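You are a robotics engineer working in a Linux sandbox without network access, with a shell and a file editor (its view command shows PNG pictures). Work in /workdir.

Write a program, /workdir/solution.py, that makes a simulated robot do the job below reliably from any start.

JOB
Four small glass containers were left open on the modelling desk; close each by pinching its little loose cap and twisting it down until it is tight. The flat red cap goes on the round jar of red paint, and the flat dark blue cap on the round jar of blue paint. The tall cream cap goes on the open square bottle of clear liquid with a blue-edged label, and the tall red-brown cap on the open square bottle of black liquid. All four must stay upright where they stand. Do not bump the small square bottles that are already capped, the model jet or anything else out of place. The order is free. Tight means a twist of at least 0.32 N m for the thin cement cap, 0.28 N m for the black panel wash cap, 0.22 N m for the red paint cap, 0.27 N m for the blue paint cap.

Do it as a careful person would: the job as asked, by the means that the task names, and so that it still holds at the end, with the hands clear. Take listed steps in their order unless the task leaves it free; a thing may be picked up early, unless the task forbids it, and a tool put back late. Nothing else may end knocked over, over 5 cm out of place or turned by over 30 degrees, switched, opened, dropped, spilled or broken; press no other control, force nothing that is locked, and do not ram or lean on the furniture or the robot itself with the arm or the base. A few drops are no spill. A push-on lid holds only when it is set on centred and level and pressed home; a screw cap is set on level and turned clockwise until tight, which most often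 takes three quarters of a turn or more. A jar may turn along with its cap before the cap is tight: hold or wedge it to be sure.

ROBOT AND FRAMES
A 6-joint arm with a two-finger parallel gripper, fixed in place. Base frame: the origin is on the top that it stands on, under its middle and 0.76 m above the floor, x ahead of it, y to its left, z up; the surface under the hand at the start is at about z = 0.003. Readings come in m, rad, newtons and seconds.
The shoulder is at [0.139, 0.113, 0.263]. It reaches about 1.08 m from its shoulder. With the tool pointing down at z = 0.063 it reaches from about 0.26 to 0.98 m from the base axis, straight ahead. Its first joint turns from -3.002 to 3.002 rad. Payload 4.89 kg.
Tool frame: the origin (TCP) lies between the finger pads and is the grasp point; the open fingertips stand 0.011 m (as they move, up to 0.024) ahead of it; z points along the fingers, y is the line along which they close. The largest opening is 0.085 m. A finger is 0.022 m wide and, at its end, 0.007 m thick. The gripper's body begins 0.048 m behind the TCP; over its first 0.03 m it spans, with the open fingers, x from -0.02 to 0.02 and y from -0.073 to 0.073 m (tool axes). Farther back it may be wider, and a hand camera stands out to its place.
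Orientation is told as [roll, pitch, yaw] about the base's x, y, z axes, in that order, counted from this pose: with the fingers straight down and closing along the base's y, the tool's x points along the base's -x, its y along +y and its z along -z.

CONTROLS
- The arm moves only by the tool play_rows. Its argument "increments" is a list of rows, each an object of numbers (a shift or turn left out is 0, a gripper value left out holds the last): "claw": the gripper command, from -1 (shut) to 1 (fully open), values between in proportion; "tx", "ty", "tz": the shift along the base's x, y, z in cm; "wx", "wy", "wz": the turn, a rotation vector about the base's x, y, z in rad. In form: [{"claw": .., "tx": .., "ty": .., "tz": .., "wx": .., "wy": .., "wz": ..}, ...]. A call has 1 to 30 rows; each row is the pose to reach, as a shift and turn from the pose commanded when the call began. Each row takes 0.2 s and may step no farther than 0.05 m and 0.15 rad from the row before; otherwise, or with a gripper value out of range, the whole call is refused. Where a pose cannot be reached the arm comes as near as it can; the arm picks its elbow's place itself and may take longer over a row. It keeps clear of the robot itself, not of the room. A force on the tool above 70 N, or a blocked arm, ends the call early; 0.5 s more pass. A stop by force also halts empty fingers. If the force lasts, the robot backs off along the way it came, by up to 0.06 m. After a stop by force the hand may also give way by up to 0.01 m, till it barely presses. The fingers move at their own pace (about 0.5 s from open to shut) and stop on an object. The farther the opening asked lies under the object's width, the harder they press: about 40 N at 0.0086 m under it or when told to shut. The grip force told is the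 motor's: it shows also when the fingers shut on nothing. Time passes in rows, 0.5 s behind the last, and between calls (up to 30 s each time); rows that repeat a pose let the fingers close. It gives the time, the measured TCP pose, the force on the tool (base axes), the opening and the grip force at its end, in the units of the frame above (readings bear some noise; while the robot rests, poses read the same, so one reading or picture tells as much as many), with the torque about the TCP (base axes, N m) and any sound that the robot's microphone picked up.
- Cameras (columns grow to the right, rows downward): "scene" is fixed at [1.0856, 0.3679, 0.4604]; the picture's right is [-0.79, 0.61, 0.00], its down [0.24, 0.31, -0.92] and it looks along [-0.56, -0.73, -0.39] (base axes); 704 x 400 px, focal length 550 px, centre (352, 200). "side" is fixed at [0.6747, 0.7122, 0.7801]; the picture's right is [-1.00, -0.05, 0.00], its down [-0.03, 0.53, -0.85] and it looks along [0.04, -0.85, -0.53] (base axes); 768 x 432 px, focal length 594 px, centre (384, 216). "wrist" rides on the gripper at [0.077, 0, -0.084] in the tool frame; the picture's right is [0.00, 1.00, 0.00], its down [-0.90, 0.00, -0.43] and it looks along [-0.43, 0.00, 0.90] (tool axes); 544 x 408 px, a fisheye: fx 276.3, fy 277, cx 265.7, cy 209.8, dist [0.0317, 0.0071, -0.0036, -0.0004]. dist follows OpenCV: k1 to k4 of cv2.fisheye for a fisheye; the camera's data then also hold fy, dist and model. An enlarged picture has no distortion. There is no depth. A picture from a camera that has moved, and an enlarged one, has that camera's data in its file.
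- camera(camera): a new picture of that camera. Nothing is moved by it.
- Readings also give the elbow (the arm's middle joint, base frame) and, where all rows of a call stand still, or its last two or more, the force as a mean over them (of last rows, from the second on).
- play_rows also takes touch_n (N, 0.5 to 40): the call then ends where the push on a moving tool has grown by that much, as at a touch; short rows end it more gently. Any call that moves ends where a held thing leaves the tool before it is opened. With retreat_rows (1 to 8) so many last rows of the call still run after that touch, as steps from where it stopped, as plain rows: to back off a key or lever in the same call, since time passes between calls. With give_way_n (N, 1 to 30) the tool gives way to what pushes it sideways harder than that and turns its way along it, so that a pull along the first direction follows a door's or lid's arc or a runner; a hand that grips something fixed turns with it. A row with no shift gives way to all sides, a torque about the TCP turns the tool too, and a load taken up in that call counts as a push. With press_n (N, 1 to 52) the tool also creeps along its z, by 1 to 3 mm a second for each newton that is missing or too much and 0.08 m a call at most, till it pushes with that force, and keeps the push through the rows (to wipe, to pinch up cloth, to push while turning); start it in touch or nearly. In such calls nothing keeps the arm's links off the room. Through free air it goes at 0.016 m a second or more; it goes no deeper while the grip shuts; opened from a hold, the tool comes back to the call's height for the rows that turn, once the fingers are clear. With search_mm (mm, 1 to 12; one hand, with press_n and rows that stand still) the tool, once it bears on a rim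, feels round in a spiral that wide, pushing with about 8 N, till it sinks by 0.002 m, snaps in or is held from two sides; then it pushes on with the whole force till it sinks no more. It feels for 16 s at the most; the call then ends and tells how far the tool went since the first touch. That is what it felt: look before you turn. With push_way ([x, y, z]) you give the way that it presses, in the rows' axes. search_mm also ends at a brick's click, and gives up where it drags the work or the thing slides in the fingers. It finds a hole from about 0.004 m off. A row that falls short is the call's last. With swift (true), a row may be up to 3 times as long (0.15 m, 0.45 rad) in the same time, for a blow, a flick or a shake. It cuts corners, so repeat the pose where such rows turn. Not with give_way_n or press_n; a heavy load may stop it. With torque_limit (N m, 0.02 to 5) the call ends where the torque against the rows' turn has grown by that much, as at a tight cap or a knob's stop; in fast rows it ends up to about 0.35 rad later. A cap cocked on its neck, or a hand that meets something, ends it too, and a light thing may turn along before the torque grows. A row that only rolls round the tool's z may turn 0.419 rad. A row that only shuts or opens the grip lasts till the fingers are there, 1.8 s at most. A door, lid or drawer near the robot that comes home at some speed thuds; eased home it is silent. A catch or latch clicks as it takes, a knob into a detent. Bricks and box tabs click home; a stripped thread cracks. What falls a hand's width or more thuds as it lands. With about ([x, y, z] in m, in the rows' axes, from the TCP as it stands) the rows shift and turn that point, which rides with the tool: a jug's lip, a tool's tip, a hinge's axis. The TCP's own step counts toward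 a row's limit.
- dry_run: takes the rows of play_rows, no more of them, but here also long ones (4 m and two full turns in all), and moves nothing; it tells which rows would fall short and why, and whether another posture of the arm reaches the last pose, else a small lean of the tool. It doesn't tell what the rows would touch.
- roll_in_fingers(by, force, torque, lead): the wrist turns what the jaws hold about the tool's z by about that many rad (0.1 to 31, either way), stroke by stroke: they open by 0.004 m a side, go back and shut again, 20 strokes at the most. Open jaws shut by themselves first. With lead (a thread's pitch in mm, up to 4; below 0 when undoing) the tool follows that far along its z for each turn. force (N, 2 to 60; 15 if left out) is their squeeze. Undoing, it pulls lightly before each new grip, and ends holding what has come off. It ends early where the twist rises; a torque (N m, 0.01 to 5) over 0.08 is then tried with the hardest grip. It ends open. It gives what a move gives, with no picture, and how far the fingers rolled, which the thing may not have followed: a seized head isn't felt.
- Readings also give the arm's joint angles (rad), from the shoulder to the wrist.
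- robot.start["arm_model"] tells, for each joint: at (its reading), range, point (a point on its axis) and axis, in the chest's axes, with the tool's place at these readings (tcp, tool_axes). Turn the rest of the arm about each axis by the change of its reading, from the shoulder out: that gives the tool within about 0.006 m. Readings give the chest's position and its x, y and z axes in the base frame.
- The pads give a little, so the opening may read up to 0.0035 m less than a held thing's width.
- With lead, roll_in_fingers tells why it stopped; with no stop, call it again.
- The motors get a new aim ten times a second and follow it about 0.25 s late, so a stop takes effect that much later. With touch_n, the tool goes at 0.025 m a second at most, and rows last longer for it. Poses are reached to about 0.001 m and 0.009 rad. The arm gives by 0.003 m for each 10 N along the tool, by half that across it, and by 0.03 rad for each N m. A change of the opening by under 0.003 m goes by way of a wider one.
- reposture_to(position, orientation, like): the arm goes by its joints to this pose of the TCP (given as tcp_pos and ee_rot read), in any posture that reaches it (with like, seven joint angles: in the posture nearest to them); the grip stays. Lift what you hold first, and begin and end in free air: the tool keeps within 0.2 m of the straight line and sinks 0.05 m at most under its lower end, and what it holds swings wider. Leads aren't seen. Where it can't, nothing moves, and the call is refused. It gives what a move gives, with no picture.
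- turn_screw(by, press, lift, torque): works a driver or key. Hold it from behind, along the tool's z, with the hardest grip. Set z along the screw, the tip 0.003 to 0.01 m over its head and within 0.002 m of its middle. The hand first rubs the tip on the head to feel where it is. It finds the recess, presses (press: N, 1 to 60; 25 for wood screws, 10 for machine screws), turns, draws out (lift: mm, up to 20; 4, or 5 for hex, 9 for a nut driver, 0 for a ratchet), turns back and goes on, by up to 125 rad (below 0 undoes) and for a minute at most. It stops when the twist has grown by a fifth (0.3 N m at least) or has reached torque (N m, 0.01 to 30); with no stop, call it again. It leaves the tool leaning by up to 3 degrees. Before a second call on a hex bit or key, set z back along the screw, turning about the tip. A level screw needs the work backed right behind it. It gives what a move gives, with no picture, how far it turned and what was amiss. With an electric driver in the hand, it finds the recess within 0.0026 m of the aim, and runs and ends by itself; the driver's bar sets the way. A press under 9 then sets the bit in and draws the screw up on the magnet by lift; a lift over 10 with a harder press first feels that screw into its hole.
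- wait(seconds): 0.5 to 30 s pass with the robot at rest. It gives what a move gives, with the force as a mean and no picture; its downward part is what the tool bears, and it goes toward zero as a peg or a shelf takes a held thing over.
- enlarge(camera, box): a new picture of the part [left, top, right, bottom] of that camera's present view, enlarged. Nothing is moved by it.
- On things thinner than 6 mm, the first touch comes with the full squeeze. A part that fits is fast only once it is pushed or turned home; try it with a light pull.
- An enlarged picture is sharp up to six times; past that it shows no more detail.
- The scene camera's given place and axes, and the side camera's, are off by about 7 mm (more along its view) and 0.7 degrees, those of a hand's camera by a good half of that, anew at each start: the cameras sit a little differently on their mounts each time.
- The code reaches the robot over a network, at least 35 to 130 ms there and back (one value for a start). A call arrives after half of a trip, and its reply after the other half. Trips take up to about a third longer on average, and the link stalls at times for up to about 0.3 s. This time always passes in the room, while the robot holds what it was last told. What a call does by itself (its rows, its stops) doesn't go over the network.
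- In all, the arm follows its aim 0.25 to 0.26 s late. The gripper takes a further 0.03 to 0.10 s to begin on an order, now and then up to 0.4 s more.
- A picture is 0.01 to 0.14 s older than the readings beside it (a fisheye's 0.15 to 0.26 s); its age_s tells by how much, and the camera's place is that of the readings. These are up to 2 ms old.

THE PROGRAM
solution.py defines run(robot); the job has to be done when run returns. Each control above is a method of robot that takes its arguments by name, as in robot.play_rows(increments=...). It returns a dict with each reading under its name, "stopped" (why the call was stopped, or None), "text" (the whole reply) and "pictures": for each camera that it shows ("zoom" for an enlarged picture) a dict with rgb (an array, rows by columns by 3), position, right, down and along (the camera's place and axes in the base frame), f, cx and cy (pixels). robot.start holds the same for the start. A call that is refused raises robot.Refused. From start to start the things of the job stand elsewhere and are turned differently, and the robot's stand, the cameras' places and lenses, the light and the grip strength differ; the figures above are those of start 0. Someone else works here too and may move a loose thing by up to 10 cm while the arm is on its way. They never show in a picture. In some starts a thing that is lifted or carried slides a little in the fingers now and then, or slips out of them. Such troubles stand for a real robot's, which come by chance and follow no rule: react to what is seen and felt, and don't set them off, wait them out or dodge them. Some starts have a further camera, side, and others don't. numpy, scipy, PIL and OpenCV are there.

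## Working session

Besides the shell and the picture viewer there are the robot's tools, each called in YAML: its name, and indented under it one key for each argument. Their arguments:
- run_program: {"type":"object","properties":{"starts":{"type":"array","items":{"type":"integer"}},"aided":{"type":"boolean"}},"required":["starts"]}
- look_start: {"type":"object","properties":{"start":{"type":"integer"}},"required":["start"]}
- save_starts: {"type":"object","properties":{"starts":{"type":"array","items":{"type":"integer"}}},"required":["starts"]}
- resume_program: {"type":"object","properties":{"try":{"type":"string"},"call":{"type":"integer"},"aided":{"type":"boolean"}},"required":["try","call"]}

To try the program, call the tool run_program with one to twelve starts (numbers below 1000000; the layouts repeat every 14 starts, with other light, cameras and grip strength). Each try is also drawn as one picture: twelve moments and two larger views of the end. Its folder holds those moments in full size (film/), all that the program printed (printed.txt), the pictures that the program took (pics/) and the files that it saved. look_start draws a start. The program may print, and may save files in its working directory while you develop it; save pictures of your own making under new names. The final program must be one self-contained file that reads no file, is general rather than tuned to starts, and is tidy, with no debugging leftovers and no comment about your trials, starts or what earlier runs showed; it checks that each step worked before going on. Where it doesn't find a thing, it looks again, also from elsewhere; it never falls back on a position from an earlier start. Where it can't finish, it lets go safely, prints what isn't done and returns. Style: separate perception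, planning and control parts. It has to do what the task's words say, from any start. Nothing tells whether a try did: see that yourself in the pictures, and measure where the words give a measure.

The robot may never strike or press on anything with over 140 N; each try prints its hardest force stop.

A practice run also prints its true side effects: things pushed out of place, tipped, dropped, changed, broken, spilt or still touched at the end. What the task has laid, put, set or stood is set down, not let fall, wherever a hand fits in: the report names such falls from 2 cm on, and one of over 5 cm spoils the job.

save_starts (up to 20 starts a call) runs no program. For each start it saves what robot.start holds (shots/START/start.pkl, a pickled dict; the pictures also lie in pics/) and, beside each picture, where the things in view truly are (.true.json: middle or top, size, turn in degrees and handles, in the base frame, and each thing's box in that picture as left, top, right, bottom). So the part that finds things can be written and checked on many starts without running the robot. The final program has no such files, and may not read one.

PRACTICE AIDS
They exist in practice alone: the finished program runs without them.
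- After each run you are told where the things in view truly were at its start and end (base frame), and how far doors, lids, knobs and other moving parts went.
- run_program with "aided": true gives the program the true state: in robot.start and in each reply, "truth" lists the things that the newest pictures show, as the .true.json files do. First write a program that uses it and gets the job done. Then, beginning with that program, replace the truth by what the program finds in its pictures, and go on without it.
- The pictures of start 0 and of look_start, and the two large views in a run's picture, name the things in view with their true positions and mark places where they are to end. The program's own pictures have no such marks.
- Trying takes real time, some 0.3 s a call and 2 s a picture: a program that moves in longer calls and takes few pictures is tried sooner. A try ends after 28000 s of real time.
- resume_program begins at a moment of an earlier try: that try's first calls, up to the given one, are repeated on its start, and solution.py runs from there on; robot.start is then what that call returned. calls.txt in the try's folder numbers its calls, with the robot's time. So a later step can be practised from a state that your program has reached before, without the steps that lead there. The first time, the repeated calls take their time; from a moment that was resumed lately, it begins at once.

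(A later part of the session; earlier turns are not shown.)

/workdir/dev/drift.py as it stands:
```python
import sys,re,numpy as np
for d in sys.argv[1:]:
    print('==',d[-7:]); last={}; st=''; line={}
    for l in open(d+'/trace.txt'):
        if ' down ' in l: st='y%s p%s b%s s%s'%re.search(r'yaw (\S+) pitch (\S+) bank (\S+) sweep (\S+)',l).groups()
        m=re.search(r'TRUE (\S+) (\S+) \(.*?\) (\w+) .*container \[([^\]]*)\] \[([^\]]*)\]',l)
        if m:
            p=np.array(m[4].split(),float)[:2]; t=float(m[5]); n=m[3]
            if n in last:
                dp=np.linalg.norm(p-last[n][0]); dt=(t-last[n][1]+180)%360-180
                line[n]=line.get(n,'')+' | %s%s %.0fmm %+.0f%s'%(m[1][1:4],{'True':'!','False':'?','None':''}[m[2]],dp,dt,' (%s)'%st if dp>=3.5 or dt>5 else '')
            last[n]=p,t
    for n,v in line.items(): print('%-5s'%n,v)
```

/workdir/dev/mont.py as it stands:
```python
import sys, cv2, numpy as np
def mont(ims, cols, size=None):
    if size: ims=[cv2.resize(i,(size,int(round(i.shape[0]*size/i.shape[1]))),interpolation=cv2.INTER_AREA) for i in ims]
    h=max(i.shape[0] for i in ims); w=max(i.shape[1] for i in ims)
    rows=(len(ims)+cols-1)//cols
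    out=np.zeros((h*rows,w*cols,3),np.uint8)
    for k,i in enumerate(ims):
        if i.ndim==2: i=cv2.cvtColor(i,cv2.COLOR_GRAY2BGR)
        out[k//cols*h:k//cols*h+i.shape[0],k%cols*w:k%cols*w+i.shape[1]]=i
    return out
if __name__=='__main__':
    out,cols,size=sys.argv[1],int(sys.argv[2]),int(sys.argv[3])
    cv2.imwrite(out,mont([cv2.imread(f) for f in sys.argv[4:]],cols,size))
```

```bash
cd /workdir; python dev/drift.py runs/028_* | head -c 6000; cat dev/mock.py dev/mock2.py
```

```text
== start43
blue   | set 1mm -2 | scr 2mm -8 | bea! 1mm -2 | bea! 1mm -5
red    | set 4mm -2 (y50 p-8 b0 s40) | scr 5mm -10 (y50 p-8 b0 s40) | bea! 1mm -1
thin   | set 0mm +0 | scr 1mm -1 | bea! 1mm +0
black  | set 1mm +1 | scr 2mm +3 | bea! 1mm +0
== start44
thin   | set 3mm +0 | scr 4mm +0 (y320 p-8 b0 s60) | bea? 0mm +0 | bea! 2mm +2 | bea! 1mm +2
blue   | set 2mm -1 | scr 2mm -5 | bea! 1mm -3 | bea! 1mm -5
red    | set 0mm -1 | scr 3mm -7 | bea! 1mm -1
black  | set 2mm +0 | scr 1mm -4 | bea! 1mm +1
== start47
red    | set 2mm -2 | scr 4mm -7 (y10 p12 b0 s40) | bea! 1mm -2
thin   | set 1mm +0 | scr 1mm +5 | bea! 1mm +2
black  | set 2mm +0 | scr 15mm +27 (y350 p8 b0 s90) | bea! 1mm +0
blue   | set 0mm -2 | scr 1mm -10 | bea! 1mm -2 | bea! 1mm -5
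== start49
thin   | set 1mm +4 | scr 1mm -1 | bea! 3mm +1
red    | set 2mm -2 | scr 1mm -8 | bea! 1mm -2
black  | set 0mm +0 | scr 0mm +2 | bea! 0mm +1
blue   | set 1mm -2 | scr 3mm -8 | bea! 0mm -2 | bea! 1mm -6
== start51
thin   | set 5mm +10 (y20 p-24 b0 s130) | scr 3mm -1 | bea! 1mm +1
blue   | set 1mm -2 | scr 2mm -8 | bea! 0mm -3 | bea! 1mm -4
red    | set 0mm -2 | scr 1mm -6 | bea! 0mm -2
black  | set 1mm +0 | scr 1mm +3 | bea! 1mm +1
== start53
thin   | set 1mm +0 | scr 1mm +2 | bea? 1mm -1 | bea! 0mm +2 | bea? 1mm +0 | bea! 1mm +1
red    | set 5mm -1 (y0 p0 b0 s90) | scr 1mm -8 | bea! 1mm -2
blue   | set 3mm -2 | scr 3mm -6 | bea! 0mm -3 | bea! 1mm -4
black  | set 0mm +0 | scr 2mm -8 | bea! 1mm +1
== start54
thin   | set 3mm +1 | scr 2mm +0 | bea! 1mm +1
blue   | set 0mm -2 | scr 2mm -7 | bea! 1mm -2 | bea! 0mm -5
red    | set 1mm -2 | scr 1mm -4 | bea! 0mm -1
black  | set 3mm +0 | scr 2mm -14 | bea! 2mm +2
== start55
thin   | set 1mm +0 | scr 3mm +2 | bea? 0mm -1 | bea! 1mm +2 | bea! 1mm +2
red    | set 4mm -3 (y155 p-4 b0 s40) | scr 3mm -7 | bea! 2mm -1
blue   | set 3mm -3 | scr 3mm -8 | bea! 1mm -2 | bea! 1mm -5
black  | set 0mm +3 | scr 1mm +3 | bea! 2mm +1
import sys; sys.path.insert(0,'/workdir/dev')
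from load import *
class Refused(Exception): pass
class Fake:
    Refused=Refused
    def __init__(s,n,faults):
        s.start=start_of(n); s.p=np.array(s.start['tcp_pos']); s.R=axes_of(s.start['ee_rot']); s.w=0.085
        T=pickle.load(open(f'/workdir/data/{n}.pkl','rb'))[1]; T={**truth(n),**(T if isinstance(T,dict) else {})}; s.at={}
        for j in JOBS:
            for k in (j.cap,j.container): s.at[k]=at_height(T[k.name]['centre'],T[k.name]['foot_top_z'][0])
        s.ang={j:0.0 for j in JOBS}; s.held=None; s.faults=faults; s.n=0; s.tight={j:0 for j in JOBS}
    def fault(s,name):
        if s.faults.get(name,0)>0: s.faults[name]-=1; print('   FAULT',name); return True
    def over(s,j): return np.linalg.norm((s.at[j.cap]-s.at[j.container])[:2])<0.006
    def pen(s):
        if s.held:
            j,h=s.held; f=s.p+s.R@h; s.at[j.cap]=f.copy()
            floor=j.seat(s.at[j.container])[2]+0.004*(1-min(s.ang[j],6)/6) if s.over(j) else 0.004
            s.at[j.cap][2]=max(f[2],floor); return max(floor-f[2],0),j
        if s.w<0.005:
            tip=s.p+s.R@(tip_ahead(0)*UP)
            for j in JOBS:
                if np.linalg.norm((tip-s.at[j.cap])[:2])<0.02: return max(s.at[j.cap][2]+j.cap.height-tip[2],0),j
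        return 0,None
    def play_rows(s,increments,touch_n=None,torque_limit=None,**o):
        s.n+=1; assert 1<=len(increments)<=30,len(increments)
        p0,R0=s.p.copy(),s.R.copy(); last=np.zeros(6); stop=None; rows=[]
        for r in increments:
            v=np.array([r[k] for k in('tx','ty','tz','wx','wy','wz')])*[.01,.01,.01,1,1,1]; rows.append(v)
            assert np.linalg.norm((v-last)[:3])<=0.05 and np.linalg.norm((v-last)[3:])<=0.15,(v,last); last=v
        w=(increments[0]['claw']+1)/2*0.085
        if s.held and w>2*s.held[0].cap.radius:
            j=s.held[0]; s.held=None
            if not s.over(j): s.at[j.cap][2]=0.004
        if not s.held:
            was=s.w; s.w=w
            for j in JOBS:
                h=s.R.T@(s.at[j.cap]-s.p)
                if w<2*j.cap.radius<was and np.linalg.norm(h[:2])<0.02 and 0<h[2]<0.045 and not s.fault('miss'): s.held=j,h; s.w=2*j.cap.radius
        last=np.zeros(6)
        for v in rows:
            s.p,s.R=p0+v[:3],turn(v[3:])@R0
            pen,j=s.pen()
            if s.held and pen==0 and s.at[j.cap][2]>0.08 and s.fault('slip'):
                s.at[j.cap][2]=0.004; s.held=None; s.w=0; stop='held thing left'; break
            if touch_n and pen>0: stop='touch'
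            if pen>0.03 and s.fault('force'): stop='force'
            if torque_limit and pen>0:
                s.ang[j]+=last[5]-v[5]
                if v[5]<0 and s.ang[j]<0.3 and s.fault('stall'): stop='torque'; s.ang[j]=0
                if s.ang[j]>6:
                    s.ang[j]=6
                    if s.held or not s.fault('spin'): stop='torque'; s.tight[j]=max(s.tight[j],torque_limit)
            last=v
            if stop: s.p=s.p+pen*UP; break
        pen,_=s.pen()
        return dict(tcp_pos=s.p+pen*UP,ee_rot=Rotation.from_matrix(s.R@FINGERS_DOWN).as_euler('xyz'),force=[0,0,pen/0.55e-3],width=s.w,stopped=stop)
def go(n,faults):
    f=Fake(n,faults)
    def survey(s):
        s.lamp=true_lamp(n); s.wall=true_wall(n); s.mat=desk(n,[0.7,-0.2,0.004]); s.cloud=np.load(glob.glob(f'/workdir/runs/023_start{n}/cloud.npy')[0]).astype(float); s._map()
    def locate(s,k):
        if f.fault('lost'): s.note(k,None); raise Setback('lost')
        s.face(f.at[k],0.2,0.0,0.0,0.02); s._vacate(k,f.at[k]); s.note(k,f.at[k].copy()); return s.places[k]
    def glance(s,k,within):
        if k.shoulder>0.03 and f.fault('move'): f.at[k]=f.at[k]+[0.004,0,0]
        return f.at[k].copy() if np.linalg.norm(f.at[k]-s.places[k])<within else None
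    Scout.survey=Scout.survey_again=survey; Scout.locate=locate; Scout.glance=glance
    Arm._flex=lambda s,p,a,pv: np.r_[0,0,0.55e-3,0,0,0]
    run(f); print('calls',f.n,'tight',[round(v,3) for v in f.tight.values()],'held',f.held, 'z',f.p[2].round(3))
if __name__=='__main__':
    go(int(sys.argv[1]),{a.split('=')[0]:int(a.split('=')[1]) for a in sys.argv[2:]})
# the traced solution.py itself on the mock robot
import sys,os; sys.path.insert(0,'/workdir/dev'); os.chdir('/workdir/tmp')
src=open('/workdir/dev/mock.py').read().replace("from load import *","from load import *\nexec(open('/workdir/solution.py').read())").replace("stopped=stop)","stopped=stop,text='')")
if os.path.exists('trace.txt'): os.remove('trace.txt')
exec(src)
```

```bash
cd /workdir; grep -n "TRUE _set_on.*brown" runs/028_start47/trace.txt | head -3; n=$(grep -n "TRUE _set_on.*brown" runs/028_start47/trace.txt | head -1 | cut -d: -f1); sed -n "$n,$((n+95))p" runs/028_start47/trace.txt | cut -c1-170
```

```text
sed: -e expression #1, char 1: unknown command: ','
```

```bash
cd /workdir; n=$(grep -n "TRUE _set_on.*black" runs/028_start47/trace.txt | head -1 | cut -d: -f1); sed -n "$n,$((n+90))p" runs/028_start47/trace.txt | cut -c1-150
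```

```text
[503 932] TRUE _set_on None () black panel wash cap cap z [49. 75.] [-155.0] container [ 525. -403.   28.] [1.0]
[504 935]     set_opening p [ 483.9 -410.4  184.4] roll 115 F [-0.3  1.1 -0.8] w 0.0348 
[507 941] glance black panel wash cap [0.1 0.1 0. ] match 0.66 err [-0.4  0.1 -0.1]
[512 950] down yaw 350 pitch 8 bank 0 sweep 90 hold [-2.4  0.  40.8] cost 0.69
[513 951]     set_opening p [ 527.9 -403.1   90.4] roll -41 F [-0.9  0.2 -0.1] w 0.0267 
[514 953]     press p [ 528.1 -402.9   90.2] roll -41 F [-0.5  1.7 20.5] w 0.0267 
[515 954]     press p [ 528.2 -402.9   90.2] roll -41 F [-0.3  1.5 23.1] w 0.0267 
[516 959]     twist p [ 524.5 -405.9   89.4] roll 44 F [ 0.   0.5 22.8] w 0.0267 
[516 959]   gap 5.6 [ 525.  -402.5   47.8]
[518 961]     set_opening p [ 523.6 -406.5   89.1] roll 44 F [ 0.   0.1 -0.3] w 0.0346 
[524 970]     set_opening p [ 529.1 -403.4   87.9] roll -41 F [-1.1 -1.2  0.1] w 0.0265 
[525 972]     press p [ 529.2 -404.    88. ] roll -41 F [ 0.7 -0.9 18. ] w 0.0265 
[526 973]     press p [ 529.2 -404.    88. ] roll -41 F [-0.9  2.1 23.1] w 0.0265 
[527 978]     twist p [ 523.8 -407.4   87. ] roll 44 F [-3.1 -3.2 22.2] w 0.0265 
[527 978]   gap 4.6 [ 524.4 -404.4   46.8]
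[529 981]     set_opening p [ 524.4 -405.6   85.9] roll 44 F [-0.4 -0.3 -0.2] w 0.035 
[535 989]     set_opening p [ 527.9 -405.1   87.7] roll -41 F [0.1 0.1 0.4] w 0.0264 
[536 991]     press p [ 528.3 -404.    87.3] roll -41 F [-2.9  1.3 23.2] w 0.0264 
[537 992]     press p [ 528.3 -404.    87.3] roll -41 F [-1.3  0.7 20.6] w 0.0264 
[538 994]     press p [ 528.2 -404.1   87.3] roll -41 F [-0.5  2.2 22.3] w 0.0264 
[539 999]     twist p [ 522.3 -408.1   86.4] roll 44 F [-5.6 -3.4 22.8] w 0.0264 
[539 999]   gap 3.5 [ 522.4 -405.    45.7]
[541 1002]     set_opening p [ 524.2 -405.7   86.4] roll 44 F [-0.7  0.3 -0.1] w 0.0348 
[542 1005] TRUE MOVE black panel wash [0.526, -0.401, 0.028] [0.518, -0.402, 0.028]
[547 1010]     set_opening p [ 525.7 -405.7   86. ] roll -41 F [-0.4 -0.4 -0.3] w 0.027 
[548 1012]     press p [ 525.5 -405.2   85.9] roll -41 F [-1.7 -0.7 20.1] w 0.027 
[549 1014]     press p [ 525.5 -405.3   85.9] roll -41 F [-3.2 -1.  22.2] w 0.027 
[550 1015]     press p [ 525.5 -405.4   85.9] roll -41 F [-1.3  2.2 24.5] w 0.027 
[551 1016]     press p [ 525.5 -405.3   85.9] roll -41 F [-2.   0.9 22.4] w 0.027 
[552 1019]     twist p [ 523.1 -409.4   85.5] roll -7 F [-0.3 -0.2  1.9] w 0.027 stopped in row 7: the torque grew by the amount as
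[552 1019]   gap 3.1 [ 520.6 -407.3   45.3]
[553 1020]     set_opening p [ 523.1 -409.3   85.5] roll -7 F [ 0.3 -0.1 -0.2] w 0.0349 
[559 1027]     set_opening p [ 524.4 -407.9   87.4] roll -42 F [-0.6  1.8  2.3] w 0.0265 
[560 1029]     press p [ 524.3 -407.7   87.3] roll -42 F [-0.4  0.5 17.6] w 0.0265 
[561 1031]     press p [ 524.3 -407.6   87.3] roll -42 F [ 1.9 -0.1 25. ] w 0.0265 
[562 1032]     press p [ 524.3 -407.6   87.3] roll -42 F [ 1.3 -0.3 24.8] w 0.0265 
[563 1034]     press p [ 524.4 -407.6   87.3] roll -42 F [-1.5 -0.4 20.3] w 0.0265 
[564 1035]     press p [ 524.4 -407.7   87.3] roll -42 F [-1.   2.5 26.8] w 0.0265 
[565 1036]     press p [ 524.3 -407.7   87.2] roll -42 F [-0.3  1.2 21.1] w 0.0265 
[566 1040]     twist p [ 522.8 -410.5   87. ] roll -18 F [-0.6 -5.  21.1] w 0.0265 
[566 1040]   gap 2.8 [ 520.1 -408.7   45. ]
[568 1043]     set_opening p [ 523.3 -410.    87.1] roll -18 F [ 0.6 -0.7 -0.4] w 0.0349 
[574 1050]     set_opening p [ 522.7 -409.2   86.6] roll -42 F [-0.6  0.5 -0.2] w 0.0269 
[575 1052]     press p [ 522.8 -409.    86.5] roll -42 F [ 2.7 -0.7 17.5] w 0.0269 
[576 1053]     press p [ 522.9 -409.    86.5] roll -41 F [ 0.3  0.  23.9] w 0.0269 
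[577 1059]     twist p [ 517.7 -413.7   85.4] roll 43 F [-6.7 -2.2 23.4] w 0.0269 
[577 1059]   gap 1.8 [ 518.1 -410.5   44. ]
[580 1063]     set_opening p [ 520.  -412.4   87.1] roll 43 F [-0.6 -0.2  0.2] w 0.035 
[581 1066] TRUE MOVE black panel wash [0.521, -0.406, 0.028] [0.514, -0.407, 0.028]
[586 1072]     set_opening p [ 521.8 -410.8   84.8] roll -42 F [ 1.  -0.2  0.5] w 0.0266 
[587 1074]     press p [ 521.6 -410.3   84.5] roll -42 F [-0.8  1.7 20.8] w 0.0266 
[588 1075]     press p [ 521.6 -410.3   84.5] roll -42 F [-0.5  2.7 22.6] w 0.0266 
[589 1076]     press p [ 521.5 -410.2   84.5] roll -42 F [ 1.3 -0.3 22.4] w 0.0266 
[590 1079]     twist p [ 518.5 -414.    84.4] roll -0 F [-0.4  0.8  0.7] w 0.0266 stopped in row 8: the torque grew by the amount as
[590 1079]   gap 1.2 [ 516.3 -411.8   43.5]
[591 1080]     set_opening p [ 518.5 -414.    84.3] roll -0 F [-0.1  0.5  0.8] w 0.035 
[597 1088]     set_opening p [ 519.3 -413.1   84.5] roll -42 F [-0.4 -0.8  1.6] w 0.0268 
[598 1090]     press p [ 519.2 -412.8   84.5] roll -42 F [-0.1 -2.5 17.4] w 0.0268 
[599 1091]     press p [ 519.3 -412.9   84.4] roll -42 F [-0.3 -2.8 24.6] w 0.0268 
[600 1093]     press p [ 519.3 -413.1   84.4] roll -42 F [-0.4  0.9 22.5] w 0.0268 
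[601 1094]     twist p [ 519.1 -413.4   84.4] roll -38 F [ 0.1 -0.3  0.2] w 0.0268 stopped in row 3: the torque grew by the amount as
[601 1094]   gap 1.2 [ 515.8 -412.8   43.4]
[602 1095]     set_opening p [ 519.1 -413.4   84.3] roll -38 F [-0.2 -0.7  0. ] w 0.0346 
[610 1109] fit black panel wash cap 3 [ 513.2 -412.2   43.3] match 0.72 err [ 0.2 -0.2  0.3]
[610 1109]   gap 1.1 [ 513.2 -412.2   43.3]
[610 1109] TRUE _screw_down None () black panel wash cap cap z [43. 69.] [115.0] container [ 513. -412.   28.] [28.0]
[611 1112]     set_opening p [ 475.  -420.4  180. ] roll 115 F [-0.6  0.3 -0.3] w 0.0 
[620 1128] down yaw 45 pitch 0 bank -4 sweep 20 hold [ 0.   0.  24.2] cost 1.15
[621 1131]     _follow p [ 514.4 -412.7   93.2] roll -100 F [0.  1.1 1.3] w 0.0 stopped in row 10: the force on the tool changed b
[621 1131]   touch [ 513.2 -411.4   69. ] above aim 5.8
[622 1134]     press p [ 514.5 -412.9   92.2] roll -100 F [-1.6  5.9 52.3] w 0.0 
[623 1135]     press p [ 514.3 -412.8   92.2] roll -100 F [-0.2  4.4 60.4] w 0.0 
[624 1137]     press p [ 514.3 -412.7   92.1] roll -100 F [ 0.8  1.2 62.8] w 0.0 
[625 1138]     twist p [ 514.4 -412.7   93. ] roll -88 F [-1.6  0.8  6.6] w 0.0 stopped in row 3: the torque grew by the amount as
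[629 1142] glance black panel wash cap [-1.1  1.8  0. ] match 0.66 err [ 1.2 -1.2  0.3]
[629 1142]   gap 1.1 [ 512.2 -410.5   43.3]
[629 1142] TRUE _bear_and_twist True (0.36000000000000004,) black panel wash cap cap z [43. 69.] [105.0] container [ 512. -411.   28.] [28.0]
[630 1147]     set_opening p [ 516.2 -416.   168.9] roll -88 F [0.2 0.2 0. ] w 0.0389 
[636 1170] glance blue paint cap [1.2 0.4 0. ] match 0.61 err [ 0.1 -0.6 -0.5]
[641 1178] down yaw 0 pitch -4 bank 0 sweep 0 hold [ 0.3  0.  27.4] cost 0.93
[642 1179]     set_opening p [ 848.4 -220.3   32. ] roll -26 F [-0.3 -0.2 -0.2] w 0.0306 
[644 1181] TRUE _pick None () blue paint cap cap z [78. 91.] [180.0] container [ 890. -330.   24.] [180.0]
[650 1187] glance blue paint jar [-0.1  0.   0. ] match 0.66 err [-0.1 -0.3  0.2]
[651 1187] held hover blue paint cap true-est in tool axes [ 0.1 -0.  -1. ] zspan 13.0
[652 1191] down yaw 40 pitch -4 bank 0 sweep 130 hold [ 0.3 -0.  27.6] cost 0.59
[653 1191] glance blue paint jar [-0.6 -0.3  0. ] match 0.49 err [-0.1 -0.3  0.2]
[658 1196] down yaw 40 pitch -4 bank 0 sweep 130 hold [ 0.3 -0.  27.6] cost 0.59
[659 1199]     _follow p [ 888.9 -330.5   66.5] roll -71 F [ 0.4 -0.9  0.8] w 0.0306 stopped in row 13: the force on the tool changed b
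[659 1199]   touch [ 890.1 -329.5   39. ] above aim 6.7
[660 1201]     press p [ 888.8 -330.4   66.3] roll -71 F [-0.1 -0.6  8.9] w 0.0306 
[661 1203]     press p [ 888.7 -330.4   66.2] roll -71 F [-0.8 -0.9 20.2] w 0.0306 
```

```bash
cd /workdir; n=$(grep -n "gives way" runs/028_start47/trace.txt | head -1 | cut -d: -f1); sed -n "$((n-28)),$((n+25))p" runs/028_start47/trace.txt | cut -c1-170
```

```text
[136 323] glance red paint jar [ 0.3 -0.3  0. ] match 0.24 err [ 0.1 -0.3 -0.1]
[137 325] down yaw 5 pitch 12 bank 0 sweep 40 hold [ 2.6 -0.  29.5] cost 1.19
[138 328]     _follow p [ 742.7 -350.5   67.7] roll -39 F [0.  0.6 1. ] w 0.0306 stopped in row 12: the force on the tool changed b
[138 328]   touch [ 734.3 -351.3   39.4] above aim 7.5
[139 329]     press p [ 742.1 -349.9   67.9] roll -39 F [ 2.1 -0.7  7.3] w 0.0306 
[140 331]     press p [ 742.2 -350.    67.9] roll -39 F [-0.2 -0.2  8.9] w 0.0306 
[141 332]     press p [ 742.1 -350.    67.7] roll -39 F [ 1.8  0.1 23.6] w 0.0306 
[142 338]     twist p [ 740.4 -355.5   66.9] roll -3 F [ 0.4 -0.6 22.5] w 0.0306 
[143 340]   engages True
[144 341]     set_opening p [ 741.4 -354.5   67.4] roll -3 F [0.4 0.6 0.4] w 0.0395 
[144 341]   gap 5.0 [ 734.3 -349.6   40.9]
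[152 356] fit red paint cap 3 [ 734.8 -350.    37.6] match 0.71 err [-0.2  0.  -1.4]
[152 356]   gap 1.8 [ 734.8 -350.    37.6]
[152 356] TRUE _set_on None () red paint cap cap z [39. 52.] [35.0] container [ 735. -350.   24.] [36.0]
[154 359] glance blue paint cap [ 0.1 -0.4  0. ] match 0.63 err [ 0.1 -0.6 -0.5]
[156 361] glance blue paint jar [ 0.6 -0.6  0. ] match 0.67 err [-0.1 -0.3  0.2]
[158 363] glance thin cement cap [-0.2  0.   0. ] match 0.68 err [0.5 0.1 0.2]
[160 365] glance thin cement [-0.2 -0.2  0. ] match 0.63 err [ 0.1 -0.4  0.6]
[161 368]     set_opening p [ 790.6 -407.4  164.6] roll 122 F [-0.2 -0.4 -0.4] w 0.0396 
[168 378] glance red paint cap [0.4 0.3 0. ] match 0.66 err [-0.2  0.  -1.4]
[170 383] down yaw 10 pitch 12 bank 0 sweep 40 hold [ 1.9  0.  28.8] cost 1.18
[171 384]     set_opening p [ 742.3 -348.8   65.8] roll -44 F [ 0.8  0.  -1. ] w 0.0299 
[172 386]     press p [ 743.  -348.5   65.6] roll -44 F [-3.2 -1.6 22.2] w 0.0299 
[173 388]     press p [ 743.2 -348.6   65.6] roll -44 F [-1.2  0.5 20.1] w 0.0299 
[174 389]     press p [ 743.  -348.6   65.6] roll -44 F [-0.1  0.7 25.1] w 0.0299 
[175 391]     press p [ 742.8 -348.6   65.7] roll -44 F [ 0.2  0.1 21.4] w 0.0299 
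[176 392]     press p [ 743.  -348.4   65.5] roll -44 F [-1.   0.  28.3] w 0.0299 
[177 393]     press p [ 742.8 -348.7   65.7] roll -44 F [ 0.4  0.8 16.8] w 0.0299 
[177 393] PRINT red paint jar: what the hand bears on gives way
[180 397]     set_opening p [ 742.6 -347.9   66.6] roll -44 F [ 0.6 -0.8  0.3] w 0.0392 
[188 411] fit red paint cap 3 [ 734.9 -349.7   38.4] match 0.69 err [-0.1 -0.7 -0.6]
[188 411]   gap 2.5 [ 734.9 -349.7   38.4]
[190 414] glance blue paint cap [ 0.3 -0.1  0. ] match 0.64 err [ 0.1 -0.6 -0.5]
[192 416] glance blue paint jar [ 0.5 -0.3  0. ] match 0.67 err [-0.1 -0.3  0.2]
[194 418] glance thin cement cap [ 0.2 -0.6  0. ] match 0.67 err [0.5 0.1 0.2]
[196 420] glance thin cement [0.2 0.2 0. ] match 0.63 err [ 0.1 -0.4  0.6]
[197 423]     set_opening p [ 794.7 -406.3  163.8] roll 122 F [-0.3  0.1 -0.6] w 0.0392 
[204 433] glance red paint cap [0.2 0.2 0. ] match 0.65 err [-0.1 -0.7 -0.6]
[209 441] down yaw 10 pitch 12 bank 0 sweep 40 hold [ 1.9  0.  28.8] cost 1.18
[210 442]     set_opening p [ 742.8 -348.9   66.4] roll -44 F [ 0.6 -0.1  0.3] w 0.0297 
[211 444]     press p [ 742.6 -348.8   66.2] roll -44 F [ 1.7 -0.1 18.5] w 0.0297 
[212 446]     press p [ 742.6 -348.9   66.1] roll -44 F [ 0.6  0.  22.1] w 0.0297 
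[213 449]     twist p [ 741.7 -354.4   65.4] roll -7 F [-1.3 -1.5 22.7] w 0.0297 
[213 449]   gap 2.1 [ 735.  -350.6   37.9]
[215 452]     set_opening p [ 741.9 -354.3   66.7] roll -7 F [ 0.1 -0.6  0.7] w 0.0392 
[221 459]     set_opening p [ 742.9 -349.6   65.5] roll -44 F [ 0.3 -0.5  1.4] w 0.0304 
[222 461]     press p [ 742.6 -349.7   65.3] roll -44 F [ 0.3  1.4 18.9] w 0.0304 
[223 462]     press p [ 742.8 -349.8   65.2] roll -44 F [-0.6  1.7 24.2] w 0.0304 
[224 465]     twist p [ 742.1 -355.    65. ] roll -7 F [-0.6 -0.6 20.1] w 0.0304 
[224 465]   gap 1.6 [ 735.3 -351.2   37.5]
[226 468]     set_opening p [ 742.1 -354.9   65.2] roll -7 F [-0.3 -0.1  0.5] w 0.0393 
[229 472]     set_opening p [ 743.2 -350.2   65.3] roll -44 F [ 0.1 -0.5  0.9] w 0.0303 
[230 474]     press p [ 743.4 -349.4   64.9] roll -44 F [-1.9 -0.7 20.2] w 0.0303 
[231 475]     press p [ 743.3 -349.6   64.9] roll -44 F [-0.4  0.6 22.7] w 0.0303 
```

```bash
cd /workdir; for s in 53 44 55; do echo == $s; for n in $(grep -n "_bear_and_twist.*thin" runs/028_start$s/trace.txt | cut -d: -f1); do sed -n "$((n-10)),$((n))p" runs/028_start$s/trace.txt | grep -v "gap\|glance\|_follow\|set_open" | cut -c1-150; done; done | head -c 9000
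```

```text
== 53
[226 488] down yaw 0 pitch 0 bank 0 sweep 20 hold [ 0.   0.  24.2] cost 1.05
[227 490]   touch [ 659.9 -440.6   68.9] above aim 4.9
[228 493]     press p [ 660.1 -440.4   92.4] roll -46 F [-2.6  0.5 50.3] w 0.0001 
[229 495]     press p [ 660.  -440.5   92.3] roll -47 F [ 0.7  2.5 61.5] w 0.0001 
[230 496]     press p [ 660.  -440.4   92.3] roll -46 F [ 0.   1.7 62.9] w 0.0001 
[231 498]     twist p [ 659.7 -441.4   92.2] roll -27 F [ 0.6 -2.8 62.4] w 0.0001 
[236 504] TRUE _bear_and_twist False (0.4,) thin cement cap cap z [43. 69.] [47.0] container [ 658. -440.   28.] [-2.0]
[243 514] down yaw 0 pitch 0 bank 0 sweep 20 hold [ 0.   0.  24.2] cost 1.05
[244 517]   touch [ 659.4 -440.    68.8] above aim 4.8
[245 520]     press p [ 659.3 -440.    92.4] roll -47 F [-3.   3.6 52.8] w 0.0001 
[246 521]     press p [ 659.2 -439.8   92.3] roll -47 F [-1.6  1.  59.6] w 0.0001 
[247 522]     press p [ 659.1 -439.8   92.3] roll -47 F [ 0.6 -0.3 60.8] w 0.0001 
[248 524]     press p [ 659.1 -439.8   92.2] roll -47 F [ 0.1  1.2 63.1] w 0.0001 
[249 525]     twist p [ 659.4 -440.3   93. ] roll -44 F [-0.4  0.   5.9] w 0.0001 stopped in row 2: the torque grew by the amount as
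[253 529] TRUE _bear_and_twist True (0.335,) thin cement cap cap z [43. 69.] [48.0] container [ 658. -440.   28.] [0.0]
[253 529] TRUE _bear_and_twist True (0.335,) thin cement cap cap z [43. 69.] [48.0] container [ 658. -440.   28.] [0.0]
[257 535] down yaw 0 pitch 0 bank 0 sweep 20 hold [ 0.   0.  24.2] cost 1.05
[258 538]   touch [ 658.  -439.7   68.9] above aim 4.9
[259 541]     press p [ 658.2 -439.8   92.4] roll -47 F [-2.3  2.1 52.4] w 0.0001 
[260 542]     press p [ 657.9 -439.8   92.4] roll -47 F [ 0.4  2.5 58.9] w 0.0001 
[261 544]     press p [ 657.9 -439.7   92.3] roll -47 F [ 2.   0.2 58. ] w 0.0001 
[262 544]     press p [ 657.9 -439.9   92.8] roll -47 F [-1.2  1.7  5.2] w 0.0001 stopped in row 2: the force on the tool passed its
[266 548] TRUE _bear_and_twist False (0.335,) thin cement cap cap z [43. 69.] [48.0] container [ 657. -439.   28.] [0.0]
[272 556] down yaw 0 pitch 0 bank 0 sweep 20 hold [ 0.   0.  24.2] cost 1.05
[273 559]   touch [ 657.2 -438.3   68.7] above aim 4.7
[274 562]     press p [ 657.1 -438.1   92.2] roll -47 F [-0.8  3.7 51.9] w 0.0001 
[275 564]     press p [ 657.2 -438.2   92.1] roll -47 F [-2.2  3.4 62.8] w 0.0001 
[276 565]     press p [ 657.  -438.1   92.2] roll -47 F [ 0.   0.8 60.8] w 0.0001 
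[277 567]     press p [ 657.  -438.    92.2] roll -47 F [-0.3  1.2 63.3] w 0.0001 
[278 568]     twist p [ 657.4 -438.6   92.9] roll -43 F [-0.4  0.6  5.9] w 0.0001 stopped in row 2: the torque grew by the amount as
[282 571] TRUE _bear_and_twist True (0.335,) thin cement cap cap z [43. 69.] [49.0] container [ 657. -438.   28.] [1.0]
== 44
[274 528] down yaw 300 pitch 0 bank 0 sweep 20 hold [ 0.   0.  24.2] cost 1.07
[275 530]   touch [ 822.7 -457.2   68.9] above aim 4.2
[276 533]     press p [ 822.4 -457.4   92.3] roll 20 F [-3.3  2.6 50.6] w 0.0 
[277 535]     press p [ 822.4 -457.3   92.3] roll 20 F [-2.   1.1 61.1] w 0.0 
[278 536]     press p [ 822.4 -457.4   92.3] roll 20 F [ 0.2  2.1 63.8] w 0.0 
[279 539]     twist p [ 821.9 -457.6   92.2] roll 40 F [-1.9  1.8 62.2] w 0.0 
[284 545] TRUE _bear_and_twist False (0.4,) thin cement cap cap z [43. 69.] [70.0] container [ 824. -458.   28.] [71.0]
[284 545] TRUE _bear_and_twist False (0.4,) thin cement cap cap z [43. 69.] [70.0] container [ 824. -458.   28.] [71.0]
[294 557] down yaw 300 pitch 0 bank 0 sweep 20 hold [ 0.   0.  24.2] cost 1.07
[295 560]   touch [ 824.  -458.3   68.8] above aim 4.1
[296 564]     press p [ 823.6 -458.    92.4] roll 20 F [ 0.9 -0.3 50.7] w 0.0 
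[297 565]     press p [ 823.8 -458.    92.3] roll 20 F [-4.  -0.2 60.5] w 0.0 
[298 567]     press p [ 823.6 -458.    92.3] roll 20 F [-0.2 -0.3 63.8] w 0.0 
[299 568]     twist p [ 823.2 -458.    93. ] roll 27 F [-2.   1.2  8.6] w 0.0 stopped in row 2: the torque grew by the amount as
[303 571] TRUE _bear_and_twist True (0.335,) thin cement cap cap z [43. 69.] [71.0] container [ 822. -457.   28.] [73.0]
[303 571] TRUE _bear_and_twist True (0.335,) thin cement cap cap z [43. 69.] [71.0] container [ 822. -457.   28.] [73.0]
[305 576] down yaw 300 pitch 0 bank 0 sweep 20 hold [ 0.   0.  24.2] cost 1.07
[306 579]   touch [ 820.5 -456.5   68.9] above aim 4.2
[307 582]     press p [ 820.9 -456.7   92.3] roll 20 F [-3.4  1.8 50.9] w 0.0 
[308 583]     press p [ 820.9 -456.7   92.3] roll 20 F [-2.6  0.9 60.5] w 0.0 
[309 585]     press p [ 820.8 -456.7   92.3] roll 20 F [ 0.2 -0.4 62.8] w 0.0 
[310 586]     twist p [ 821.1 -457.    92.6] roll 24 F [-0.4  0.7  6.2] w 0.0 stopped in row 2: the torque grew by the amount as
[314 590] TRUE _bear_and_twist True (0.335,) thin cement cap cap z [43. 69.] [73.0] container [ 821. -456.   28.] [75.0]
== 55
[244 488] down yaw 0 pitch 0 bank 0 sweep 20 hold [ 0.   0.  24.2] cost 1.05
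[245 491]   touch [841.1 205.   69.2] above aim 6.0
[246 494]     press p [841.3 204.9  92.4] roll 5 F [-1.9  0.8 51.6] w 0.0 
[247 496]     press p [841.2 204.9  92.4] roll 5 F [-2.9  0.1 62.9] w 0.0 
[248 497]     press p [841.1 204.9  92.4] roll 5 F [-0.2 -0.5 61.8] w 0.0 
[249 499]     twist p [841.8 205.4  92.3] roll 24 F [-4.1  1.  62.6] w 0.0 
[254 505] TRUE _bear_and_twist False (0.4,) thin cement cap cap z [43. 69.] [141.0] container [843. 204.  28.] [-174.0]
[254 505] TRUE _bear_and_twist False (0.4,) thin cement cap cap z [43. 69.] [141.0] container [843. 204.  28.] [-174.0]
[264 518] down yaw 0 pitch 0 bank 0 sweep 20 hold [ 0.   0.  24.2] cost 1.05
[265 521]   touch [842.7 203.8  68.9] above aim 5.7
[266 524]     press p [842.6 203.8  92.2] roll 5 F [-4.1 -2.3 50.6] w 0.0 
[267 526]     press p [842.6 203.7  92.2] roll 5 F [-1.5 -1.3 60.1] w 0.0 
[268 527]     press p [842.5 203.7  92.2] roll 5 F [ 0.2 -0.7 64. ] w 0.0 
[269 528]     twist p [842.9 203.7  92.9] roll 8 F [-1.8 -0.3  7.5] w 0.0 stopped in row 2: the torque grew by the amount as
[273 532] TRUE _bear_and_twist True (0.335,) thin cement cap cap z [43. 69.] [143.0] container [842. 204.  28.] [-172.0]
[273 532] TRUE _bear_and_twist True (0.335,) thin cement cap cap z [43. 69.] [143.0] container [842. 204.  28.] [-172.0]
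[283 544] down yaw 0 pitch 0 bank 0 sweep 20 hold [ 0.   0.  24.2] cost 1.05
[284 546]   touch [842.1 205.6  69. ] above aim 5.8
[285 549]     press p [841.8 205.6  92.1] roll 5 F [-1.2  0.  51.3] w 0.0 
[286 551]     press p [841.7 205.6  92.1] roll 5 F [-1.5  0.3 60.2] w 0.0 
[287 552]     press p [841.7 205.6  92.1] roll 5 F [-2.3 -0.1 62.9] w 0.0 
[288 553]     twist p [842.7 205.8  92.8] roll 8 F [-0.7 -0.1  6.6] w 0.0 stopped in row 2: the torque grew by the amount as
[292 557] TRUE _bear_and_twist True (0.335,) thin cement cap cap z [43. 69.] [144.0] container [841. 204.  28.] [-170.0]
```

```bash
cd /workdir; for d in runs/028_*; do grep -A1 " down " $d/trace.txt | grep glance | sed -E 's/.*glance (\w+).*\[([^]]*)\] match (\S+).*/\1 \3/' | tr '\n' ';'; echo; done; echo; grep -h "glance" runs/028_*/trace.txt | sed -E 's/.*match (\S+).*/\1/' | sort -n | head -20 | tr '\n' ' '; echo; grep -h "glance" runs/028_*/trace.txt | wc -l; grep -h "^\S* \S* fit " runs/028_*/trace.txt | sed -E 's/.*match (\S+).*/\1/' | sort -n | head -20 | tr '\n' ' '; grep -c rejected runs/028_*/trace.txt; grep -h "cpu" runs/028_*/trace.txt
```

```text
blue 0.55;red 0.52;thin 0.57;black 0.27;
thin 0.52;blue 0.50;red 0.50;black 0.24;
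red 0.24;thin 0.56;black 0.39;blue 0.49;
thin 0.22;red 0.38;black 0.34;blue 0.49;
thin 0.58;blue 0.48;red 0.51;black 0.39;
thin 0.54;red 0.45;blue 0.48;black 0.36;
thin 0.15;blue 0.47;red 0.44;black 0.32;
thin 0.56;red 0.51;blue 0.52;black 0.37;

0.15 0.22 0.24 0.24 0.27 0.32 0.34 0.36 0.37 0.38 0.39 0.39 0.43 0.44 0.44 0.44 0.45 0.45 0.45 0.46 
248
0.49 0.52 0.53 0.53 0.54 0.54 0.55 0.55 0.55 0.55 0.56 0.56 0.56 0.58 0.58 0.58 0.59 0.59 0.60 0.60 runs/028_start43/trace.txt:0
runs/028_start44/trace.txt:0
runs/028_start47/trace.txt:0
runs/028_start49/trace.txt:0
runs/028_start51/trace.txt:0
runs/028_start53/trace.txt:0
runs/028_start54/trace.txt:0
runs/028_start55/trace.txt:0
[694 1282] cpu 200 rss 439
[705 1256] cpu 187 rss 491
[772 1386] cpu 209 rss 478
[702 1340] cpu 222 rss 453
[646 1258] cpu 207 rss 444
[658 1252] cpu 248 rss 516
[693 1279] cpu 177 rss 457
[739 1300] cpu 206 rss 504
```

```bash
cd /workdir; cat parts/p4_things.py; cat dev/load.py
```

```text
# ======================================================================================
# Perception of the things of the job: round outlines at known heights, told apart by colour
# ======================================================================================


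@dataclass(frozen=True)
class Kind:
    """A thing's size, its round edges as (height, radius), and the tints of its middle and its rim."""
    name: str
    radius: float
    shoulder: float
    height: float
    rings: tuple
    tints: tuple


@dataclass(frozen=True)
class Job:
    """A cap and its container, how far the tight cap reaches down over the neck, and the twist that makes it tight."""
    cap: Kind
    container: Kind
    overlap: float
    torque: float

    def seat(self, foot):
        """Where the foot of the tight cap lies when the container's foot is here."""
        return foot + (self.container.height - self.overlap) * UP


FLAT_CAP, TALL_CAP = (0.0155, 0.013, 0.013), (0.0135, 0.026, 0.026)
JAR, BOTTLE = (0.016, 0.033, 0.042), (0.026, 0.036, 0.050)
JAR_RINGS = ((0.0286, 0.0156), (0.0296, 0.0122))
JOBS = (
    Job(Kind("red paint cap", *FLAT_CAP, ((0.0116, 0.0155),), ((0.68, 0.10, -0.75), (0.68, 0.15, -0.75))),
        Kind("red paint jar", *JAR, JAR_RINGS, ((0.12, -0.34, -0.42), (0.63, 0.00, -0.95))), 0.009, 0.22),
    Job(Kind("blue paint cap", *FLAT_CAP, ((0.0112, 0.0155),), ((-0.20, 0.34, -0.85), (-0.22, 0.38, -0.85))),
        Kind("blue paint jar", *JAR, JAR_RINGS, ((0.10, -0.32, -0.44), (-0.11, 0.24, -0.87))), 0.009, 0.27),
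    Job(Kind("black panel wash cap", *TALL_CAP, ((0.0249, 0.0135),), ((0.36, -0.01, -0.90), (0.32, 0.07, -0.85))),
        Kind("black panel wash", *BOTTLE, ((0.0275, 0.0167), (0.0335, 0.0096)),
             ((0.01, 0.00, -1.80), (0.00, -0.02, -1.15))), 0.010, 0.28),
    Job(Kind("thin cement cap", *TALL_CAP, ((0.0259, 0.0135),), ((0.07, -0.18, -0.06), (0.07, -0.18, -0.06))),
        Kind("thin cement", *BOTTLE, ((0.0264, 0.0167),), ((-0.04, -0.03, -0.35), (-0.07, -0.03, -0.46))), 0.010, 0.32))


def level_grid(middle, half, cell):
    steps = np.arange(-int(half / cell), int(half / cell) + 1) * cell
    return middle + np.stack(np.meshgrid(steps, steps, [0.0]), -1)[:, :, 0]


def seen_from_above(view, points):
    """The pixels of the points, and whether the view shows them steeply from above."""
    pixels, toward = view.project(points), view.position - points
    steep = toward[..., 2] ** 2 > (0.25 if view.dist is None else 0.5) * dot(toward, toward)
    return pixels, view.inside(pixels, 2) & steep & (sample(view.clear.astype(np.float32), pixels) > 0.99)


def edge_field(view, grid):
    """The view's edges on a level grid as two maps of their doubled direction, and a map of where it sees the grid."""
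    pixels, seen = seen_from_above(view, grid)
    image = np.log(sample(cv2.GaussianBlur(view.rgb.astype(np.float32), (0, 0), 0.6), pixels) + 20)
    dx, dy = cv2.Sobel(image, -1, 1, 0, scale=1 / 8), cv2.Sobel(image, -1, 0, 1, scale=1 / 8)
    strength = np.sqrt((dx * dx + dy * dy).sum(-1))
    weight = seen / (strength * (strength + 0.03) + 1e-9)
    return np.dstack([(dx * dx - dy * dy).sum(-1) * weight, (2 * dx * dy).sum(-1) * weight, seen]).astype(np.float32)


def ring_match(field, radius):
    """At each cell, how well the edges follow a ring of this radius (in cells) around it."""
    x, y = np.meshgrid(*[np.arange(-int(radius) - 3, int(radius) + 4)] * 2)
    ring = np.exp(-0.5 * ((np.hypot(x, y) - radius) / 0.8) ** 2)
    ring, angle = ring / ring.sum(), 2 * np.arctan2(y, x)
    cosine, sine, seen = (cv2.filter2D(field[..., k], -1, ring * part, borderType=cv2.BORDER_CONSTANT)
                          for k, part in enumerate((np.cos(angle), np.sin(angle), 1.0)))
    return (cosine + sine) / np.hypot(seen, 0.7)


def white_of(views):
    """The colour that the white paper has in this light."""
    colours = np.vstack([view.rgb[view.clear][::7] for view in views]).astype(float)
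    colours = colours[(colours.max(1) < 245) & (colours.min(1) > 0.6 * colours.max(1))]
    return np.median(colours[colours.sum(1) > np.percentile(colours.sum(1), 65)], axis=0)


def tint(views, white, points):
    """Redness, blueness and lightness, against white, of what the views show at the points."""
    tints = []
    for view in views:
        pixels, seen = seen_from_above(view, points)
        if seen.mean() > 0.6:
            red, green, blue = np.log((np.median(sample(view.rgb, pixels[seen]), axis=0) + 8) / (white + 8))
            tints.append((red - green, blue - green, green))
    return np.median(tints, axis=0) if tints else np.full(3, np.inf)


def resemblance(views, white, kind, foot, match):
    """How much a thing whose outline matches so well here is like this kind, colours and all; 1 at the most."""
    height, radius = kind.rings[0]
    rounds = [circle(foot + height * UP, share * radius, 24)[0] for share in (0.25, 0.5, 0.87)]
    seen = [tint(views, white, np.vstack(rounds[:2])), tint(views, white, rounds[2])]
    tolerances = np.array([(0.05, 0.05, 0.30), (0.12, 0.12, 0.35)]) + np.abs(kind.tints) @ [(0.4, 0, 0), (0, 0.4, 0), (0.04, 0.04, 0.25)]
    return match ** 2 * np.exp(-0.5 * ((np.subtract(seen, kind.tints) / tolerances) ** 2).max())


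def outline_match(views, rings, middle, half, cell):
    """For feet on a level grid, how well the views show these rings above them."""
    return np.mean([ring_match(sum(edge_field(view, level_grid(middle + height * UP, half, cell)) for view in views), radius / cell)
                    for height, radius in rings], axis=0)


def likely_spots(views, white, kind, middle, half):
    """The spots where wide views may show a thing of this kind, the likeliest first."""
    match = outline_match(views, kind.rings[:1], middle, half, 0.0013)
    peaks = (match == ndimage.maximum_filter(match, 13)) & (match > 0.08)
    strongest = np.argsort(-match[peaks])[:60]
    spots = level_grid(middle, half, 0.0013)[peaks][strongest]
    worth = np.array([resemblance(views, white, kind, *found) for found in zip(spots, match[peaks][strongest])])
    return [spots[k] for k in np.argsort(-worth)[:4] if worth[k] > 0.015]


def vertex(below, peak, above):
    """Where the parabola through three evenly spaced values peaks, in steps from the middle one."""
    return float(np.clip(0.5 * (above - below) / max(2 * peak - above - below, 1e-9), -1, 1))


def fit_on_level(views, kind, near):
    """The foot, as high as the given one, at which a thing of this kind fits close views best, and how well."""
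    cell, margin = 0.0003, 55
    match = outline_match(views, kind.rings, near, 0.03, cell)[margin:-margin, margin:-margin]
    row, column = np.add(np.unravel_index(match[1:-1, 1:-1].argmax(), np.subtract(match.shape, 2)), 1)
    cells = np.array([column + vertex(*match[row, column - 1:column + 2]), row + vertex(*match[row - 1:row + 2, column])])
    return near + np.r_[(cells - len(match) // 2) * cell, 0], match[row, column]


def fit_in_space(views, kind, near):
    """The foot at which a thing of this kind fits close views from several sides best, and how well."""
    step = 0.0012
    fits = [fit_on_level(views, kind, near + k * step * UP) for k in range(-7, 8)]
    best = 1 + np.argmax([match for _, match in fits[1:-1]])
    return fit_on_level(views, kind, fits[best][0] + step * vertex(*[match for _, match in fits[best - 1:best + 2]]) * UP)


def identify(views, white, kind, near):
    """The foot of the thing that close views show near here, if it is more like this kind than like any other, or None."""
    foot, match = fit_in_space(views, kind, near)
    rivals = [resemblance(views, white, other, *fit_on_level(views, other, at_height(foot, near[2])))
              for job in JOBS for other in (job.cap, job.container) if other is not kind]
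    return foot if match > 0.37 and resemblance(views, white, kind, foot, match) > max(0.05, *rivals) else None


def belongs_to(points, kind, foot):
    """Which of the points lie on a thing of this kind that stands here."""
    return (np.linalg.norm(points[:, :2] - foot[:2], axis=1) < kind.radius + 0.007) & (points[:, 2] < foot[2] + kind.height + 0.007)


def hull_of(kind, foot):
    """Points (x, y, z, doubt) round a thing of this kind that stands here."""
    rounds = [(kind.shoulder / 2, kind.radius), (kind.shoulder, kind.radius), (kind.height, 0.013)]
    return np.pad(np.vstack([circle(foot + height * UP, radius, 48)[0] for height, radius in rounds]), ((0, 0), (0, 1)))
import glob,pickle,sys,json,os
sys.path.insert(0,'/workdir/dev')
for _f in sorted(glob.glob('/workdir/parts/p*.py')): exec(compile(open(_f).read(),_f,'exec'))
from mont import mont
def start_of(i): return pickle.load(open(f'/workdir/shots/{i}/start.pkl','rb'))
def truth(i):
    T={}
    for f in glob.glob(f'/workdir/shots/{i}/pics/*.true.json'):
        for t in json.load(open(f))['things']: T[t['name']]=t
    return T
def desk(i,P):
    P=np.array(P,float)
    if i%14==4: return P+[0.05,0,0]
    if i%14==13: return (P-[0.6,-0.43,0])@turn(UP*np.pi/4).T+[0.7283,0.1202,0]
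    return P
def axes_of(e): return Rotation.from_euler('xyz',e).as_matrix()@FINGERS_DOWN
def true_lamp(i): return np.r_[desk(i,[0.395,-0.19,0])[:2],np.pi/4*(i%14==13)]
def true_wall(i,y=-0.586):
    n=heading(np.pi/2+np.pi/4*(i%14==13)); return np.r_[n,-n@desk(i,[0.5,y,0])]
_cache={}
def data(i):
    log,T=pickle.load(open(f'/workdir/data/{i}.pkl','rb'))
    V={}
    for e in log[1:]: V.setdefault(e[0],[]).append(View(e[1],(*e[2],e[3])))
    f=f'/workdir/data/mount{i}.npy'
    if os.path.exists(f):
        for vs in V.values():
            for v in vs: v.remount(np.load(f))
    return log[0][1],V,T
def grid_of(ims,cols,f,w=None):
    ims=[np.dstack([i]*3) if i.ndim==2 else i for i in ims]
    if w: ims=[cv2.resize(i,(w,int(w*ims[0].shape[0]/ims[0].shape[1])),interpolation=cv2.INTER_AREA) for i in ims]
    while len(ims)%cols: ims.append(ims[0]*0)
    cv2.imwrite(f,np.vstack([np.hstack(ims[i:i+cols]) for i in range(0,len(ims),cols)])[...,::-1])
def topmap(P,mid,half,cell,zmax=0.2,dot=1):
    n=int(2*half/cell); im=np.zeros((n,n,3),np.uint8)
    P=P[np.argsort(P[:,2])]; ij=((P[:,:2]-mid[:2]+half)/cell).astype(int); ok=((ij>=0)&(ij<n)).all(1)
    col=cv2.applyColorMap((np.clip((P[:,2]+0.005)/zmax,0,1)*255).astype(np.uint8)[:,None],cv2.COLORMAP_TURBO)[:,0,::-1]
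    for a in range(dot):
        for b in range(dot): im[(ij[ok,1]+a).clip(0,n-1),(ij[ok,0]+b).clip(0,n-1)]=col[ok]
    return np.ascontiguousarray(im[::-1])
def start_views(s,cams):
    L=Linkage(s); p=np.array(s['tcp_pos']); R=axes_of(s['ee_rot']); c,r,_=L.balls(p,R)
    fingers=p+np.array([(0,y,z) for y in(-.055,.055) for z in (0,-.03,-.06)])@R.T
    c=np.vstack([c,fingers]); r=np.r_[r,[.022]*6]
    return [View(s['pictures'][k],(p,R,0.085)) if k=='wrist' else View(s['pictures'][k]).hide(c,r) for k in cams]
```

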